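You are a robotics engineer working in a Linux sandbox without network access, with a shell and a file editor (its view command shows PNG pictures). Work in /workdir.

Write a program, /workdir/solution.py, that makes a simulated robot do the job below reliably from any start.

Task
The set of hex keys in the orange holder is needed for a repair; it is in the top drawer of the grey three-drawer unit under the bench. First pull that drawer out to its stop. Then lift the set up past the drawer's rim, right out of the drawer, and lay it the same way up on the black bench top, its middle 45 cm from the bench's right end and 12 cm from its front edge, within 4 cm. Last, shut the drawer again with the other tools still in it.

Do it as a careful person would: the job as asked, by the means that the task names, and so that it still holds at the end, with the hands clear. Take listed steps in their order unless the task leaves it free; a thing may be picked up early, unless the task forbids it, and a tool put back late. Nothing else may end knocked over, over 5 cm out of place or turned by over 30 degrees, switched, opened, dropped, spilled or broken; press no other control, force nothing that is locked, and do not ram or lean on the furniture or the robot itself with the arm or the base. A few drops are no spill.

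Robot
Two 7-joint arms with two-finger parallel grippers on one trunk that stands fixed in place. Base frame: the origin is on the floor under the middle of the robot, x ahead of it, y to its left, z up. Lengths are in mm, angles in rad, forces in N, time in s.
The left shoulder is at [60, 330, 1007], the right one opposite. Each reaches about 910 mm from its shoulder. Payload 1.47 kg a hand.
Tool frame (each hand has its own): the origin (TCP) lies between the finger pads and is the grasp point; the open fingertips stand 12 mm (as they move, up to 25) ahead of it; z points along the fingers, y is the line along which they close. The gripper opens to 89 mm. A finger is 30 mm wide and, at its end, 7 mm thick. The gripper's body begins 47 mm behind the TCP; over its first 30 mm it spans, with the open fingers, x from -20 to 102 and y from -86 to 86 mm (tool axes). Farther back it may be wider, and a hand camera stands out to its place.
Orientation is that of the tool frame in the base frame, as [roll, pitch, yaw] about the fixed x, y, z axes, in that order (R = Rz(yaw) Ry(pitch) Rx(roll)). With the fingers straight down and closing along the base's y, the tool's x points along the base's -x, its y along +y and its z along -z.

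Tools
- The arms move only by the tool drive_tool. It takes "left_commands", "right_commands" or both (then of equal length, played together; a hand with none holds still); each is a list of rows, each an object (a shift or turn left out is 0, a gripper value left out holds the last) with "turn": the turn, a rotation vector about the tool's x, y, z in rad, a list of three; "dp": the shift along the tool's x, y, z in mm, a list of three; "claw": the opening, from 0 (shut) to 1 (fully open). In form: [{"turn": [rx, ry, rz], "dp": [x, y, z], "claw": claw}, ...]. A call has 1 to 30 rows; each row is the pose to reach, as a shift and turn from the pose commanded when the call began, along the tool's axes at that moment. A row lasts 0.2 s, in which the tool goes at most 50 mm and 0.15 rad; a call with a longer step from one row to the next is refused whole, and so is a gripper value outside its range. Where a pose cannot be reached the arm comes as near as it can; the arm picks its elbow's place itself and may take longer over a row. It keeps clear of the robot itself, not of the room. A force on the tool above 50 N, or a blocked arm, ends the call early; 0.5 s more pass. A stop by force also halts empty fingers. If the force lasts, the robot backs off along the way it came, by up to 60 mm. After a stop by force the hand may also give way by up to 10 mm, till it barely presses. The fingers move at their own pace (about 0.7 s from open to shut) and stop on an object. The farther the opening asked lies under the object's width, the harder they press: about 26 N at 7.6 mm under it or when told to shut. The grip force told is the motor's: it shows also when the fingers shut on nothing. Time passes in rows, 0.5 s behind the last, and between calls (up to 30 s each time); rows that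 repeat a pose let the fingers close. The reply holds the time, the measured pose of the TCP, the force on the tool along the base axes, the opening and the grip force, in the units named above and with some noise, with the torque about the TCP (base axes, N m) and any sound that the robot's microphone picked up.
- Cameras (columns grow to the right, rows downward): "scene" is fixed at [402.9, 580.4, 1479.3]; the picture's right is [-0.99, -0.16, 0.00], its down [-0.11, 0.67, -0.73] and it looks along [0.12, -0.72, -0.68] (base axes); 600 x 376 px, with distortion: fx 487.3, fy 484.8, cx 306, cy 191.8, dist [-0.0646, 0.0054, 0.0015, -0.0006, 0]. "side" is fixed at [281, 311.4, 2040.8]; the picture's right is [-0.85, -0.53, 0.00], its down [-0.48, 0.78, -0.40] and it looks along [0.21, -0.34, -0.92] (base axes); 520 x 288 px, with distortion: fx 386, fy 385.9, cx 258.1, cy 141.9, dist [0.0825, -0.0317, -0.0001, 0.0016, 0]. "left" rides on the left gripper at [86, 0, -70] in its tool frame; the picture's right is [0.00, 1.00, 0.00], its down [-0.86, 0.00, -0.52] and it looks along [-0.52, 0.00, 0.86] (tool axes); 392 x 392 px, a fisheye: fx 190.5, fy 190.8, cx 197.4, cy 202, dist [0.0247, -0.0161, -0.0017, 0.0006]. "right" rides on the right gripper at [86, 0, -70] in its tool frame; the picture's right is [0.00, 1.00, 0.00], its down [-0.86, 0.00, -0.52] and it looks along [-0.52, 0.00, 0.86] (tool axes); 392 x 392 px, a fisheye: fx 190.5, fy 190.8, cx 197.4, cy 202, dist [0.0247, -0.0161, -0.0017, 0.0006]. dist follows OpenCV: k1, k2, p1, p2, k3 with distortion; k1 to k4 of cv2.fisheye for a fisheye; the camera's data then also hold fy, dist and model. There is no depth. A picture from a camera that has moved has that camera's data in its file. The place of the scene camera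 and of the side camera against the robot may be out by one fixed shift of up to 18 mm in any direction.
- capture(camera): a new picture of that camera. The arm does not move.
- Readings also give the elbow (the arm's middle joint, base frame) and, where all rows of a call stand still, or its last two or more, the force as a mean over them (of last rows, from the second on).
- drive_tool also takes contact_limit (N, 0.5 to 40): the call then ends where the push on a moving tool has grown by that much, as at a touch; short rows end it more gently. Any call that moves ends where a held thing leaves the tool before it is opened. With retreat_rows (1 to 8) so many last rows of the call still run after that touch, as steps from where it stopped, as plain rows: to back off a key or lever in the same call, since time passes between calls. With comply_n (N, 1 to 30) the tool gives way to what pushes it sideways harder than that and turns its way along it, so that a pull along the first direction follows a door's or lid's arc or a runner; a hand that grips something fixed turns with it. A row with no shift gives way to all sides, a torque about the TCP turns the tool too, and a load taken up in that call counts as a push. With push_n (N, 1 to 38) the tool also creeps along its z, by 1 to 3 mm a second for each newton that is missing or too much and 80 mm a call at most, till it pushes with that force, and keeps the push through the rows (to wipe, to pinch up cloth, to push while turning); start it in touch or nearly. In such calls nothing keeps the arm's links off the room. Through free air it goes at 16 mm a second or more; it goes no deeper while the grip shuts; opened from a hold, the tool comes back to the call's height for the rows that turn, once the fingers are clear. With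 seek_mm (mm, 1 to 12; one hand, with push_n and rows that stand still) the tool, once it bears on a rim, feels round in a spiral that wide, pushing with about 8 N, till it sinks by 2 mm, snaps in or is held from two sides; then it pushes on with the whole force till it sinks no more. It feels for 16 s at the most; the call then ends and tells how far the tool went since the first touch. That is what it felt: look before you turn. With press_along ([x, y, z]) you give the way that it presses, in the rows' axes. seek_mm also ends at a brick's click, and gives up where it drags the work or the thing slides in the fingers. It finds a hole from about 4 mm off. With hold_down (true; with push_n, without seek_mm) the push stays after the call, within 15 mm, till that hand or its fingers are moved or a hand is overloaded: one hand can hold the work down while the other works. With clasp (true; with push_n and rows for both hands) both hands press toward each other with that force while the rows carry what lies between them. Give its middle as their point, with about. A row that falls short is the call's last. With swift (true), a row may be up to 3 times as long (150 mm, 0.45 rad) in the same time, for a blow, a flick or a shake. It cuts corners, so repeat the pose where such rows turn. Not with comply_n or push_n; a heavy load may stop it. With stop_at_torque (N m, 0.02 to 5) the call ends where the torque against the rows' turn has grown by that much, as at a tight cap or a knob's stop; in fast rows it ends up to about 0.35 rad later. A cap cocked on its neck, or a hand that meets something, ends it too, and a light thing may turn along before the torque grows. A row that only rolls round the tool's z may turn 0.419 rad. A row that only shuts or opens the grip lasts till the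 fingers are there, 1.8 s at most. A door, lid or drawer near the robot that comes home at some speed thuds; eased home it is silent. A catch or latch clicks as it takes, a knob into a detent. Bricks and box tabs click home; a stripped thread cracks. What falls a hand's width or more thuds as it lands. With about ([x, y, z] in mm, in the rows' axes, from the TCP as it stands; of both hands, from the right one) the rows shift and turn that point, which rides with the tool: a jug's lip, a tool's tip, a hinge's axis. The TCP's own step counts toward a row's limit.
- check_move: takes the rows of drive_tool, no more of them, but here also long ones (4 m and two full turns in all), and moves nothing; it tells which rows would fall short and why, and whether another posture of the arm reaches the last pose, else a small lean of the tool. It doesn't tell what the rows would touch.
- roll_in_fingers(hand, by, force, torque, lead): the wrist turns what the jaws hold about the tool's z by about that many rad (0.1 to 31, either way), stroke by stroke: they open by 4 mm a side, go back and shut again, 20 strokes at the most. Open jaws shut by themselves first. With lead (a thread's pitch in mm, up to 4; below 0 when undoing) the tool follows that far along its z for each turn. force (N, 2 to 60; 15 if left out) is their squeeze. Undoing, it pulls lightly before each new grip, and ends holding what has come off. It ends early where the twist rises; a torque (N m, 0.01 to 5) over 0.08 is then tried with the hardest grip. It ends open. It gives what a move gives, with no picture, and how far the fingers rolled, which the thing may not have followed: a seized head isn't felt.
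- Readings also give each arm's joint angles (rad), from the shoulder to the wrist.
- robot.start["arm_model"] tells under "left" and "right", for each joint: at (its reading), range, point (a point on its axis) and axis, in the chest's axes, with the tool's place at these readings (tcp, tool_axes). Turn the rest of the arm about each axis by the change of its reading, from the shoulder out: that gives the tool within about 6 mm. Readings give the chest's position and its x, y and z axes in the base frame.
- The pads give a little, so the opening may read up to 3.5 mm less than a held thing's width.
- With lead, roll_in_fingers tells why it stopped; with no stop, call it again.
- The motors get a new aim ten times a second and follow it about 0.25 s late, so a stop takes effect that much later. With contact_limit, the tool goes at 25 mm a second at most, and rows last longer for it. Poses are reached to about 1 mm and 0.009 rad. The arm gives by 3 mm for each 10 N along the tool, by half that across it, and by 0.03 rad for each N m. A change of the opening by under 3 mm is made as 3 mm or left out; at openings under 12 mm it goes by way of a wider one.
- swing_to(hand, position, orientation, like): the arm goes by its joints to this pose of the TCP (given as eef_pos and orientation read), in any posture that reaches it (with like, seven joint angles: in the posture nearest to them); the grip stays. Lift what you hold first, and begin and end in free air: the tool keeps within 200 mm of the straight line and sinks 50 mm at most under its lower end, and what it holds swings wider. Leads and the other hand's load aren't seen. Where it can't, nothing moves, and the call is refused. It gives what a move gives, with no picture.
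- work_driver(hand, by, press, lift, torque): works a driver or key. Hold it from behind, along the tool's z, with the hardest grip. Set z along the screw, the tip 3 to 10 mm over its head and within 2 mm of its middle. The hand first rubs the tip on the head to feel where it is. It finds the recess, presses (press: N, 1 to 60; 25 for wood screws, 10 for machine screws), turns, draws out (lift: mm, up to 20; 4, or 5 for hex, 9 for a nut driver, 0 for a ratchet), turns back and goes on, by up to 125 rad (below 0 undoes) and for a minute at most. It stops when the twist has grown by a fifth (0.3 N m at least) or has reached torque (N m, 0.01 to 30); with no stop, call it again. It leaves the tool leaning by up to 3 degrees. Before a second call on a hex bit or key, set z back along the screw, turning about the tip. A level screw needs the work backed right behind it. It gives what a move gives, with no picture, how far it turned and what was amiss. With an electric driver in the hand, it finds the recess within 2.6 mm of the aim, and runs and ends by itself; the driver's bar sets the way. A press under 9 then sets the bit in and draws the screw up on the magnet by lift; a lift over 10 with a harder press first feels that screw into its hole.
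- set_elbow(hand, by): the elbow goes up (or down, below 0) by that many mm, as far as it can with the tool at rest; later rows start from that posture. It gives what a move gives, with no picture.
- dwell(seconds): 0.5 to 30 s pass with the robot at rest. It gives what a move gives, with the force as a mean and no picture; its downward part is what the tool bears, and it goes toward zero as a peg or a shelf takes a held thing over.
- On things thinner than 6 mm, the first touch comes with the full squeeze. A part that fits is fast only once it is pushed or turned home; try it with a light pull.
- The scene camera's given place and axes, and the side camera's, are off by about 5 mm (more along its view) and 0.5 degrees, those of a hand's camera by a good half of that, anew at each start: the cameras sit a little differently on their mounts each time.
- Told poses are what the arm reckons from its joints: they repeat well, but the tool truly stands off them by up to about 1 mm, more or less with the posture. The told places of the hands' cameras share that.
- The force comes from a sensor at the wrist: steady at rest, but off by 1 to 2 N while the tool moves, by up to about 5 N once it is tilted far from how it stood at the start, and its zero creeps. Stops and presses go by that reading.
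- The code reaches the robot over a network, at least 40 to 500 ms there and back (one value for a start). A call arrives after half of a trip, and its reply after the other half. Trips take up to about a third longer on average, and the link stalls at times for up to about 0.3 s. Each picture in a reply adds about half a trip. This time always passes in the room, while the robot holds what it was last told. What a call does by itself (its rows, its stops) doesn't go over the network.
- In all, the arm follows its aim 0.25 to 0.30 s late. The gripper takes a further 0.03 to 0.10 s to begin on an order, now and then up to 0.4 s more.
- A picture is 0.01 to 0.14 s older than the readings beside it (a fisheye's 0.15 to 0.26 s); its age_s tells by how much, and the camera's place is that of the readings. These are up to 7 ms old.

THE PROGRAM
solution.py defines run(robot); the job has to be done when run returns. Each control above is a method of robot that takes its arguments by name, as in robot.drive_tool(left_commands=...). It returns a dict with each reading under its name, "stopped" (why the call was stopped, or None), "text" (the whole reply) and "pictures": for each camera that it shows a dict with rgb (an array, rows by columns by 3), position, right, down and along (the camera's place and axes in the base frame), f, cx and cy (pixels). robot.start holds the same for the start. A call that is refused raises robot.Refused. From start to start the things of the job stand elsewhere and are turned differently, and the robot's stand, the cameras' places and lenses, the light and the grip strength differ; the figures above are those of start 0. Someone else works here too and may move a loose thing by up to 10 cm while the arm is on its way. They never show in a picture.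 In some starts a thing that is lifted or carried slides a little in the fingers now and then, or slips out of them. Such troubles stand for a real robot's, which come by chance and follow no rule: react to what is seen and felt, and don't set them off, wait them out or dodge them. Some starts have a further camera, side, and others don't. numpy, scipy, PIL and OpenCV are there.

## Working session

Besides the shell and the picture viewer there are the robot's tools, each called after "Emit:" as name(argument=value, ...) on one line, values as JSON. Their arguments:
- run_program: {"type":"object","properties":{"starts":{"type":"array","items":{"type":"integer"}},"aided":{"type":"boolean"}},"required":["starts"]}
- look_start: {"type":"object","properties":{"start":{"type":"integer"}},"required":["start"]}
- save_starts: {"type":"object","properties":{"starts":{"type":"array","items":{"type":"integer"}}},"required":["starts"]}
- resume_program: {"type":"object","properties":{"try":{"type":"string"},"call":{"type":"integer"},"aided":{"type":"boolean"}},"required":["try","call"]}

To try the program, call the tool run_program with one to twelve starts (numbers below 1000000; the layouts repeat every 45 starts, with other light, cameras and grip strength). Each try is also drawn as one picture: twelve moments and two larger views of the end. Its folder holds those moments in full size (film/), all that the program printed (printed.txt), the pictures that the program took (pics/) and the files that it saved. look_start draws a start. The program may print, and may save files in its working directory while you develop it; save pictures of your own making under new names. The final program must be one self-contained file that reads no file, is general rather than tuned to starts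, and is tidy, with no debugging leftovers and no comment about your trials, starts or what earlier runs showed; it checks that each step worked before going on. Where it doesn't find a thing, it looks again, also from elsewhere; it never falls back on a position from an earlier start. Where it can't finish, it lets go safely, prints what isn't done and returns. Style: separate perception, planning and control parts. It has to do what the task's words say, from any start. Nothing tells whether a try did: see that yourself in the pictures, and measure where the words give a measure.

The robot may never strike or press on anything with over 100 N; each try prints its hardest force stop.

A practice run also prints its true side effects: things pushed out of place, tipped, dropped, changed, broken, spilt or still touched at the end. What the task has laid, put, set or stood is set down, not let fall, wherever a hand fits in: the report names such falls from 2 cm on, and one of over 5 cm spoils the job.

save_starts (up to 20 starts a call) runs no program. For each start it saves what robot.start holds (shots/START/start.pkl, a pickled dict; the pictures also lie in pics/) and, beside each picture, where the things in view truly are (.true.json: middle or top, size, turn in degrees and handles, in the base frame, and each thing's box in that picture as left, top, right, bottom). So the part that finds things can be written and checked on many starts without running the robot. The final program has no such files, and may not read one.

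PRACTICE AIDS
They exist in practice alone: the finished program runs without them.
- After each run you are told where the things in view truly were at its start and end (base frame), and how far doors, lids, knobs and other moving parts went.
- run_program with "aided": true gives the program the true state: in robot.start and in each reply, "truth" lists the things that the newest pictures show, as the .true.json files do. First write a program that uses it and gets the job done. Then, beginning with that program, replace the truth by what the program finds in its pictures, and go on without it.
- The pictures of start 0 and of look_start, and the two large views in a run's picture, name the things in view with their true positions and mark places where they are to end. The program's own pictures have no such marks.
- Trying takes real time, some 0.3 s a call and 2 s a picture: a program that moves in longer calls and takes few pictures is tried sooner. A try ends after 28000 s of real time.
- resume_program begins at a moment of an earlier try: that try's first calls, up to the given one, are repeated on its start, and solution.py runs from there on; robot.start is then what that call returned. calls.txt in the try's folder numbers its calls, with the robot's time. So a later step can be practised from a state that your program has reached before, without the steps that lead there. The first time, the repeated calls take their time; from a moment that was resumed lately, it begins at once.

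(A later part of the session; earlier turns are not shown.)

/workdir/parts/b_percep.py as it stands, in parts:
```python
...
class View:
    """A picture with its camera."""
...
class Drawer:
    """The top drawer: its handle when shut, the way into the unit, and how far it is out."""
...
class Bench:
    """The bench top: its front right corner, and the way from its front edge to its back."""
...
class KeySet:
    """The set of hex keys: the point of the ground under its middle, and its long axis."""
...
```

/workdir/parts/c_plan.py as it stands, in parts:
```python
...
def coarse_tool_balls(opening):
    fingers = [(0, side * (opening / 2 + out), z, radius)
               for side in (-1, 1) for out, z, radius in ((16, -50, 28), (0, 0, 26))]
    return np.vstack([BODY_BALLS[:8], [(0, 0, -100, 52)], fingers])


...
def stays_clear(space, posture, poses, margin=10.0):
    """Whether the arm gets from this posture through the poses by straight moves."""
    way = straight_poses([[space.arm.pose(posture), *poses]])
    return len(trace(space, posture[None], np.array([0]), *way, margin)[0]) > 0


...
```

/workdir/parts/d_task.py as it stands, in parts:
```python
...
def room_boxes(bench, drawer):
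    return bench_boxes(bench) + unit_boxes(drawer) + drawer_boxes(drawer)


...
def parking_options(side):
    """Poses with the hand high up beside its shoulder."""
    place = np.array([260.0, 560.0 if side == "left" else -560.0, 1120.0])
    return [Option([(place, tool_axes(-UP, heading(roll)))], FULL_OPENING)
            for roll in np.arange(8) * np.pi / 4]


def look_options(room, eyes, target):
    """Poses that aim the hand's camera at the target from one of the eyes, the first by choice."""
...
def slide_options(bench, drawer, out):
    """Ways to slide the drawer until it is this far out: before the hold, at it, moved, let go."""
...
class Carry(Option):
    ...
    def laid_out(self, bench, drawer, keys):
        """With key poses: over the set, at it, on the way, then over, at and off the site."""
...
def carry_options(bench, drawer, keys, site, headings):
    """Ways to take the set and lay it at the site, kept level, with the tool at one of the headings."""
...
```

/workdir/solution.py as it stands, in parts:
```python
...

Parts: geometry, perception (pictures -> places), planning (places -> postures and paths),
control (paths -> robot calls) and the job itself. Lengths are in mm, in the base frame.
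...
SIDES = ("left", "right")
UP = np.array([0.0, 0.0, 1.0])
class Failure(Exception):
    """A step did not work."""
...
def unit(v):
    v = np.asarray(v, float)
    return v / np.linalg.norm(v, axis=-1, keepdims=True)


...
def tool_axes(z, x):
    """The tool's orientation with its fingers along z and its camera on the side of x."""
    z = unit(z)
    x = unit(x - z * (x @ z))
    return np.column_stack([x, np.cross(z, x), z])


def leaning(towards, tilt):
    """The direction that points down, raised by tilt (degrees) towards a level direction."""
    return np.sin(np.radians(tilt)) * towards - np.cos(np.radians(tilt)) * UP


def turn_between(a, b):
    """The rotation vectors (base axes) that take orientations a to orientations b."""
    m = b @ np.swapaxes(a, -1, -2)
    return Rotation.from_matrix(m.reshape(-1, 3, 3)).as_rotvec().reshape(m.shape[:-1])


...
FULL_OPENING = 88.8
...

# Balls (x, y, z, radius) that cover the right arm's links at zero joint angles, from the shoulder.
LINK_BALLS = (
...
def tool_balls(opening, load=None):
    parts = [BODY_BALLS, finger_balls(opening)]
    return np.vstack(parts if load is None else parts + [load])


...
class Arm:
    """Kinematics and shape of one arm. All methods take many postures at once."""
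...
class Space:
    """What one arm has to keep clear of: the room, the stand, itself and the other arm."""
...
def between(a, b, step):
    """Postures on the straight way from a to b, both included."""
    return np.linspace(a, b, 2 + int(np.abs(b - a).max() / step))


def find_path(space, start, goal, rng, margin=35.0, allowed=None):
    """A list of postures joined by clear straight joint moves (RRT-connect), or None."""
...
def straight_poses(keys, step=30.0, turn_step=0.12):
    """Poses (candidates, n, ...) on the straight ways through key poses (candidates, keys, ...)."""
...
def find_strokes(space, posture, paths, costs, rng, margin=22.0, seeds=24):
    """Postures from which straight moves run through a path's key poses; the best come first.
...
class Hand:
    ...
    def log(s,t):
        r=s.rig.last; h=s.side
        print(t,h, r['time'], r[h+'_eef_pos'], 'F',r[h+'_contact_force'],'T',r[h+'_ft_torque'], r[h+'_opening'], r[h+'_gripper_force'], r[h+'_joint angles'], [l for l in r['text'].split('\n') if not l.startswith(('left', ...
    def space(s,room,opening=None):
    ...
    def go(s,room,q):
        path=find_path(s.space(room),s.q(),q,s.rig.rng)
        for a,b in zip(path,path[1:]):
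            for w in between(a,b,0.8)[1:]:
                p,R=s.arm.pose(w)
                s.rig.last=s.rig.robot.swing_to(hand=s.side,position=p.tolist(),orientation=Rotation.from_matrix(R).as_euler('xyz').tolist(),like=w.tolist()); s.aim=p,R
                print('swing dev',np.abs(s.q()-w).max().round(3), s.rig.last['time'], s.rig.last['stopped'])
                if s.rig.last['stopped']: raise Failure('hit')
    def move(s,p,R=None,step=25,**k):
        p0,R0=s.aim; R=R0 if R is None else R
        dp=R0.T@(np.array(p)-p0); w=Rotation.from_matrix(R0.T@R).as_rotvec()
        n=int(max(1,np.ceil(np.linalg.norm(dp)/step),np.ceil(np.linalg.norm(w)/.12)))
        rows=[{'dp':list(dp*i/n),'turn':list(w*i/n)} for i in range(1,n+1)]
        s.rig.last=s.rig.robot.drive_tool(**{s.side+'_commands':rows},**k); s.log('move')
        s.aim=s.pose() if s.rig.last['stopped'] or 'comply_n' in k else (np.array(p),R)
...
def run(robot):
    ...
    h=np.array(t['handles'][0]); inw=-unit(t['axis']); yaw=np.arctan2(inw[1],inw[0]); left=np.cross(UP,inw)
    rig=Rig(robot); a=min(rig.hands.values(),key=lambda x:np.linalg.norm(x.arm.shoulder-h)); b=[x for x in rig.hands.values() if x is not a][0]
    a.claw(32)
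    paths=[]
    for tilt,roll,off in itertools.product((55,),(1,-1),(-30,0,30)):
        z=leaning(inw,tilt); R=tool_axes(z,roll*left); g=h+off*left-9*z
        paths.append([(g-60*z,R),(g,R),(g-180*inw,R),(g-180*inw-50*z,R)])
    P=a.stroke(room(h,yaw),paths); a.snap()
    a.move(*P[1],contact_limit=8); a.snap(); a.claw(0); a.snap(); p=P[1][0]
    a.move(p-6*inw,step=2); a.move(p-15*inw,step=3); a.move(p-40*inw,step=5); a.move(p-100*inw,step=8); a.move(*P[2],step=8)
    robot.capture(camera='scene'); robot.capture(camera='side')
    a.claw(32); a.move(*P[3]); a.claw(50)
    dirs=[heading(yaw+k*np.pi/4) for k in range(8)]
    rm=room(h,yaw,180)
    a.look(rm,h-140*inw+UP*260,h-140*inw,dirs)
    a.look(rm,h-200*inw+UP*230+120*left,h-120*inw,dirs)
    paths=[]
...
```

```bash
cd /workdir && cat > parts/e_control.py <<'E'


# ----------------------------------------------------------------------------------------------
# Control: the robot's calls
# ----------------------------------------------------------------------------------------------

ROW_TIME, ROWS_PER_CALL = 0.2, 30
GIVE_PER_NEWTON = 0.13


def row_to(base, place, axes):
    """The row that takes the tool from the base pose to this one."""
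    return {"dp": ((place - base[0]) @ base[1]).tolist(),
            "turn": Rotation.from_matrix(base[1].T @ axes).as_rotvec().tolist()}


class Hand:
    """One arm with its gripper and camera."""

    def __init__(self, rig, side):
        self.rig, self.side, self.arm = rig, side, Arm(rig.robot.start, side)
        self.parked = False

    def _read(self, name):
        return np.array(self.rig.reply[f"{self.side}_{name}"], float)

    @property
    def pose(self):
        return self._read("eef_pos"), Rotation.from_euler("xyz", self._read("orientation")).as_matrix()

    @property
    def posture(self):
        return self._read("joint angles")

    @property
    def opening(self):
        return float(self._read("opening"))

    def holds(self, thickness):
        return abs(self.opening - thickness + 1) < 4.5

    def _drive(self, rows, **options):
        return self.rig.call("drive_tool", **{f"{self.side}_commands": rows}, **options)

    def set_opening(self, width):
        if abs(width - self.opening) > 3:
            self._drive([{"claw": width / FULL_OPENING}])

    def steady_force(self):
        self._drive([{"dp": [0.0, 0.0, 0.0]}] * 3)
        return self._read("contact_force")

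    def move(self, *poses, speed=120.0, touch=None):
        """Go straight through the poses. True if it got there, False if something stopped it.

        touch: the growth of force (N) that is to stop it.
        """
        (places,), (axes,) = straight_poses([[self.pose, *poses]], speed * ROW_TIME, 0.1)
        way, options = list(zip(places, axes)), {"contact_limit": touch} if touch else {}
        for i in range(0, len(way) - 1, ROWS_PER_CALL):
            rows = [row_to(way[i], *pose) for pose in way[i + 1:i + 1 + ROWS_PER_CALL]]
            if self._drive(rows, **options):
                return False
        return True

    def shift(self, offset, **options):
        place, axes = self.pose
        return self.move((place + offset, axes), **options)

    def is_at(self, pose, tolerance=6.0):
        place, axes = self.pose
        return (np.linalg.norm(place - pose[0]) < tolerance
                and np.linalg.norm(turn_between(axes, pose[1])) < tolerance / 100)

    def can_reach(self, poses):
        """The robot's own word on straight moves through the poses."""
        (places,), (axes,) = straight_poses([[self.pose, *poses]], 120.0, 0.6)
        rows = [row_to(self.pose, *pose) for pose in zip(places[1:], axes[1:])]
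        verdict = self.rig.robot.check_move(**{f"{self.side}_commands": rows})
        return "fall short" not in verdict["text"]

    def swing(self, posture):
        """Go straight by the joints to a posture, in hops short enough to keep to that line."""
        for hop in between(self.posture, posture, 0.8)[1:]:
            place, axes = self.arm.pose(hop)
            orientation = Rotation.from_matrix(axes).as_euler("xyz")
            if self.rig.call("swing_to", hand=self.side, position=place.tolist(),
                             orientation=orientation.tolist(), like=hop.tolist()):
                raise Failure(f"the {self.side} arm was stopped on its way")

    def ease(self, free_force, runner):
        """Give way to what pulls the tool across the direction of a drawer's runner."""
        for _ in range(3):
            force = self.steady_force() - free_force
            force -= runner * (force @ runner)
            if np.linalg.norm(force) < 4:
                return
            self.shift(force * GIVE_PER_NEWTON)

    def view(self):
        self.rig.call("dwell", seconds=0.5)
        return self.view_of(self.rig.robot.capture(camera=self.side)["pictures"][self.side])

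    def view_of(self, picture):
        return View(picture, self.arm.balls(self.posture, tool_balls(self.opening)))


class Rig:
    """Both arms. One works at a time, while the other is parked."""

    def __init__(self, robot):
        self.robot, self.reply = robot, robot.start
        self.rng = np.random.default_rng(0)
        self.hands = [Hand(self, side) for side in SIDES]
        self.parking = {}

    def call(self, name, **arguments):
        """Make a call and keep its readings. True if it was stopped early."""
        self.reply = getattr(self.robot, name)(**arguments)
        return self.reply["stopped"] is not None

    def other(self, hand):
        return self.hands[1 - self.hands.index(hand)]

    def space(self, hand, room, opening, other_posture=None):
        other = self.other(hand)
        posture = other.posture if other_posture is None else other_posture
        return Space(hand.arm, room, other.arm.balls(posture, coarse_tool_balls(FULL_OPENING)), opening)

    def parking_posture(self, hand, room):
        if hand not in self.parking:
            space = self.space(hand, room, FULL_OPENING)
            strokes = find_strokes(space, hand.posture, parking_options(hand.side), self.rng)
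            self.parking[hand] = strokes[0].posture if strokes else hand.posture
        return self.parking[hand]

    def travel(self, hand, room, posture):
        """Take a clear way to the posture. False if there is none."""
        path = find_path(self.space(hand, room, hand.opening), hand.posture, posture, self.rng)
        if path is None:
            return False
        hand.parked = False
        try:
            for waypoint in path[1:]:
                hand.swing(waypoint)
        except self.robot.Refused:
            return False
        return True

    def park(self, hand, room):
        if not hand.parked:
            if not any(self.travel(hand, room, self.parking_posture(hand, room)) for _ in range(3)):
                raise Failure(f"the {hand.side} arm has no clear way out")
            hand.parked = True

    def choices(self, options, room, seeds=24):
        """(hand, stroke) for the options that an arm can carry out, the best first."""
        choices, opening = [], max((option.opening for option in options), default=0.0)
        for hand in self.hands:
            space = self.space(hand, room, opening, self.parking_posture(self.other(hand), room))
            for stroke in find_strokes(space, hand.posture, options, self.rng, seeds=seeds):
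                choices.append((hand, replace(stroke, cost=stroke.cost + 0.7 * hand.parked)))
        return sorted(choices, key=lambda choice: choice[1].cost)

    def begin(self, choices, room, stroke_room=None):
        """Bring a hand to the first pose of the best choice that works: (hand, option) or None."""
        for hand, stroke in choices[:6]:
            option = stroke.option
            self.park(self.other(hand), room)
            hand.set_opening(min(hand.opening, option.opening))
            if not self.travel(hand, room, stroke.posture):
                continue
            hand.set_opening(option.opening)
            if len(option.poses) == 1 or self.can_do(hand, option, stroke_room or room):
                return hand, option
        return None

    def can_do(self, hand, option, room):
        space = self.space(hand, room, option.opening)
        return stays_clear(space, hand.posture, option.poses) and hand.can_reach(option.poses)

    def look(self, room, eyes, target):
        """A list with a view of the target from one of the eyes; empty if none is in reach."""
        begun = self.begin(self.choices(look_options(room, eyes, target), room, seeds=12), room)
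        return [begun[0].view()] if begun else []
E
cat > parts/f_job.py <<'E'


# ----------------------------------------------------------------------------------------------
# The job
# ----------------------------------------------------------------------------------------------

class Job:
    def __init__(self, robot):
        self.rig = Rig(robot)
        self.bench = self.drawer = None

    @property
    def room(self):
        return room_boxes(self.bench, self.drawer)

    # Finding the furniture

    def survey(self):
        views = [hand.view_of(self.rig.robot.start["pictures"][hand.side]) for hand in self.rig.hands]
        self.drawer = spot_drawer_unit(views)
        self.bench = bench_over(self.drawer)
        self.bench = self.survey_bench()
        self.drawer = self.survey_handle()

    def survey_bench(self):
        guess, views = self.bench, []
        for inward, aside in ((30, 130), (-110, 400)):
            eyes = [guess.at(inward - back, aside + more, 330) for back, more in ((0, 0), (0, 120), (100, 0), (100, 150))]
            views += self.rig.look(self.room, eyes, guess.at(20, 0.6 * aside, 0))
        return measure_bench(views, guess)

    def survey_handle(self):
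        guess, views = self.drawer, []
        for rise in (20, 52):
            eyes = [guess.at(0, aside, 0) - distance * leaning(guess.inward, 90 - rise)
                    for distance, aside in ((200, 0), (200, 60), (200, -60), (260, 0))]
            views += self.rig.look(self.room, eyes, guess.origin)
        return measure_handle(views, guess)

    # The drawer

    def take_drawer(self, outs):
        """Pinch the drawer so that it can be slid to one of these places, the first by choice."""
        for out in outs:
            stroke_room = room_boxes(self.bench, replace(self.drawer, out=min(out, self.drawer.out)))
            choices = self.rig.choices(slide_options(self.bench, self.drawer, out), stroke_room)
            begun = self.rig.begin(choices, self.room, stroke_room)
            if begun:
                return *begun, out
        raise Failure("no arm can slide the drawer on from where it is")

    def slide_drawer(self, outs):
        """One stroke towards one of these places. True if it ended at a stop of the drawer."""
        hand, option, out = self.take_drawer(outs)
        drawer, at_stop = self.drawer, False
        free_force = hand.steady_force()
        hand.move(option.poses[1], touch=6)
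        hand.set_opening(0)
        hand.ease(free_force, drawer.inward)
        start, taken_at = drawer.out, hand.pose[0]
        way = np.sign(out - start)
        while hand.holds(option.thickness) and not at_stop and way * (out - drawer.out) > 2:
            left = way * (out - drawer.out)
            near_end = not 0 < out < TRAVEL and left < 36
            length = left if near_end or (left < 110 and 0 < out < TRAVEL) else min(90, left - 30)
            at_stop = not hand.shift(-way * length * drawer.inward, speed=7 if near_end else 25, touch=16)
            drawer.out = start + (taken_at - hand.pose[0]) @ drawer.inward
            hand.ease(free_force, drawer.inward)
        hand.set_opening(option.opening)
        hand.shift(option.poses[3][0] - option.poses[2][0])
        return at_stop

    def open_drawer(self):
        for _ in range(6):
            if self.slide_drawer([out for out in (TRAVEL + 12, 340, 200, 180) if out > self.drawer.out + 25 or out > TRAVEL]):
                return

    def shut_drawer(self):
        for _ in range(6):
            if self.slide_drawer([out for out in (-12, 180, 200, 340) if out < self.drawer.out - 25 or out < 0]):
                break
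        self.survey_handle()

    # The set

    def find_set(self):
        drawer = self.drawer
        eyes = [drawer.at(x, y, 270) for x, y in ((230, 0), (230, 90), (230, -90), (300, 0))]
        views = self.rig.look(self.room, eyes, drawer.at(230, 0, TRAY_FLOOR))
        return find_set(views, drawer.at(0, 0, TRAY_FLOOR)[2])

    def move_set(self):
        keys = self.find_set()
        headings = self.bench.yaw + np.radians(np.arange(-75, 76, 25))
        choices = []
        for short, cost in ((0, 0.0), (15, 1.5)):
            options = carry_options(self.bench, self.drawer, keys, self.bench.goal - short * unit(self.bench.goal * [1, 1, 0]), headings)
            choices += self.rig.choices([replace(o, cost=o.cost + cost) for o in options], self.room, seeds=12)
        hand, carry = self.rig.begin(sorted(choices, key=lambda c: c[1].cost), self.room)
        print("carry", hand.side, carry.tilt, carry.along, np.degrees(carry.swivel), carry.cost)
        keys = find_set([hand.view()], keys.foot[2])
        carry = carry.laid_out(self.bench, self.drawer, keys)
        hand.move(carry.poses[0])
        hand.move(carry.poses[1], touch=5)
        hand.set_opening(0)
        hand.view()
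        hand.move(*carry.poses[2:-2])
        hand.view()
        if hand.holds(carry.thickness):
            hand.move((carry.poses[-2][0] + 12 * UP, carry.poses[-2][1]), touch=4)
            hand.shift(-22 * UP, speed=7, touch=4)
        hand.set_opening(carry.opening)
        hand.move(carry.poses[-1])
        find_set([hand.view()], self.bench.corner[2])


def run(robot):
    job = Job(robot)
    job.survey()
    job.open_drawer()
    job.move_set()
    job.shut_drawer()
    for hand in job.rig.hands:
        job.rig.park(hand, job.room)
E
cat > parts/x_log.py <<'E'


# ---- development only: logging
import pickle
np.set_printoptions(precision=1, suppress=True, linewidth=200)
_log = open('log.txt', 'w'); TRUTH = {}; _views = []
def log(*a): print(*a, file=_log, flush=True)
class Spy:
    def __init__(s, robot):
        s._r = robot; s.start = robot.start; s.Refused = robot.Refused; s.n = 0
        for t in robot.start.get('truth', []): TRUTH[t['name']] = t
    def __getattr__(s, name):
        def f(**k):
            s.n += 1
            try: r = getattr(s._r, name)(**k)
            except s.Refused as e:
                log(s.n, name, 'REFUSED', e); raise
            for t in r.get('truth', []) or []: TRUTH[t['name']] = t
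            side = k.get('hand') or k.get('camera') or ('left' if 'left_commands' in k else 'right' if 'right_commands' in k else None)
            if name == 'check_move': log(s.n, name, side, r['text'][:300])
            elif name == 'capture': log(s.n, name, side)
            elif name != 'dwell':
                rows = k.get(side + '_commands')
                what = f"dev {np.abs(np.array(r[side + '_joint angles']) - k['like']).max():.2f}" if name == 'swing_to' else f"{len(rows)} {({a: np.round(b, 2).tolist() for a, b in rows[-1].items()})} {k.get('contact_limit', '')}"
                log(s.n, r['time'], name, side, what, 'p', r[side + '_eef_pos'], 'F', r[side + '_contact_force'], 'T', r[side + '_ft_torque'], 'o', r[side + '_opening'], r[side + '_gripper_force'], r['stopped'] or '',
                    [l for l in r['text'].split('\n') if not l.startswith(('left', 'right', 'chest', 'time')) and 'stopped' not in l] or '')
            return r
        return f
_view_of = Hand.view_of
def view_of(s, picture):
    balls = s.arm.balls(s.posture, tool_balls(s.opening))
    _views.append(dict(picture=picture, balls=balls, n=s.rig.robot.n, truth=dict(TRUTH), pose=s.pose, opening=s.opening))
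    v = _view_of(s, picture); v.index = len(_views) - 1
    return v
Hand.view_of = view_of
_calls = []
def spy(name):
    f = globals()[name]
    def g(views, *a, **k):
        r = f(views, *a, **k); _calls.append((name, [v.index for v in views], [vars(x).copy() if hasattr(x, '__dict__') else x for x in a])); log('  >>', name, r); return r
    globals()[name] = g
_run = run
def run(robot):
    for name in ('spot_drawer_unit', 'measure_bench', 'measure_handle', 'find_set'): spy(name)
    try: _run(Spy(robot))
    finally: pickle.dump((_views, _calls), open('views.pkl', 'wb'))
E
cat > parts/x_aid.py <<'E'


# ---- development only: truth in place of perception
_spot = spot_drawer_unit
def spot_drawer_unit(views): return _spot(views)[0]
def bench_over(drawer): return Bench(drawer.at(-22, -380, 230), drawer.yaw)
_T0 = {}
def true_drawer():
    if not _T0:
        t = TRUTH['top drawer unit drawer']; inw = -unit(t['axis']); _T0['d'] = Drawer(np.array(t['handles'][0], float), np.arctan2(inw[1], inw[0]))
    return replace(_T0['d'])
def measure_bench(views, guess): return bench_over(true_drawer())
def measure_handle(views, guess): return true_drawer()
def find_set(views, z):
    t = TRUTH['hex key set']; log(t)
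    return KeySet(np.array([*t['centre'][:2], z]), np.radians(t['yaw']))
E
grep -a "hex key" runs/006_start1/printed.txt | head -3; cat parts/{a_head,b_percep,c_plan,d_task,e_control,f_job,x_log,x_aid}.py > solution.py; python3 -c "import solution"
```

```text
{'name': 'hex key set', 'centre': [435.0, -54.0, 551.0], 'size': [105.0, 36.0, 28.0], 'yaw': -87.0, 'tilt': 0, 'foot_top_z': [537.0, 565.0]}
```

Emit:
run_program(starts=[0,1], aided=true)

```text
start 0: the program ran to its end; ended at 211 s after 135 calls; force stops 0; side effects: none; picture: runs/007_start0/film.png
truly, at the start (base frame, mm): top drawer unit drawer middle [981.0, -70.0, 554.0], slid to 0.0 (shut 0.0, open 455.0); right bench end top [870.0, -200.0, 800.0], turned -90.0 degrees
truly, at the end (base frame, mm): top drawer unit drawer middle [981.0, -70.0, 554.0], slid to 0.0 (shut 0.0, open 455.0); hex key set middle [841.0, 1.0, 814.0], turned -130.0 degrees; right bench end top [870.0, -200.0, 800.0], turned -90.0 degrees
truly, parts that move: top drawer unit drawer slides from 0 (shut) to 455 (open) mm: 0 at the start, 0 to 455 on the way, 0 at the end; kitchen scale tare button slides from 0 (shut) to 2 (open) mm: -0 at the start, -0 to -0 on the way, -0 at the end; charge button slides from 0 (shut) to 2 (open) mm: -0 at the start, -0 to -0 on the way, -0 at the end; middle drawer unit drawer slides from 0 (shut) to 455 (open) mm: 0 at the start, 0 to 0 on the way, 0 at the end; cooling fan rotor turns from 0 (shut) to 360 (open) degrees: -0 at the start, -0 to -0 on the way, -0 at the end; right charger contact slides from 0 (shut) to 3 (open) mm: -0 at the start, -0 to -0 on the way, -0 at the end; left charger contact slides from 0 (shut) to 3 (open) mm: -0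 at the start, -0 to -0 on the way, -0 at the end; battery test button slides from 0 (shut) to 2 (open) mm: -0 at the start, -0 to -0 on the way, -0 at the end
carry right 45 0 -26.00000000000001 1.0134464013796314

start 1: the program ran to its end; ended at 278 s after 169 calls; force stops 1, the hardest at 52 N; side effects: none; picture: runs/007_start1/film.png
truly, at the start (base frame, mm): top drawer unit drawer middle [981.0, -120.0, 554.0], slid to 0.0 (shut 0.0, open 455.0); right bench end top [870.0, -250.0, 800.0], turned -90.0 degrees; repair ticket middle [820.0, -330.0, 800.0], turned -85.0 degrees; rubber stamp middle [930.0, -420.0, 839.0], turned -90.0 degrees
truly, at the end (base frame, mm): top drawer unit drawer middle [981.0, -120.0, 554.0], slid to 0.0 (shut 0.0, open 455.0); hex key set middle [841.0, -50.0, 814.0], turned -155.0 degrees; right bench end top [870.0, -250.0, 800.0], turned -90.0 degrees
truly, parts that move: top drawer unit drawer slides from 0 (shut) to 455 (open) mm: 0 at the start, 0 to 455 on the way, 0 at the end; kitchen scale tare button slides from 0 (shut) to 2 (open) mm: -0 at the start, -0 to -0 on the way, -0 at the end; charge button slides from 0 (shut) to 2 (open) mm: -0 at the start, -0 to -0 on the way, -0 at the end; middle drawer unit drawer slides from 0 (shut) to 455 (open) mm: 0 at the start, 0 to 0 on the way, 0 at the end; cooling fan rotor turns from 0 (shut) to 360 (open) degrees: -0 at the start, -0 to -0 on the way, -0 at the end; right charger contact slides from 0 (shut) to 3 (open) mm: -0 at the start, -0 to -0 on the way, -0 at the end; left charger contact slides from 0 (shut) to 3 (open) mm: -0 at the start, -0 to -0 on the way, -0 at the end
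carry right 35 0 -68.0 0.996705972839036
```

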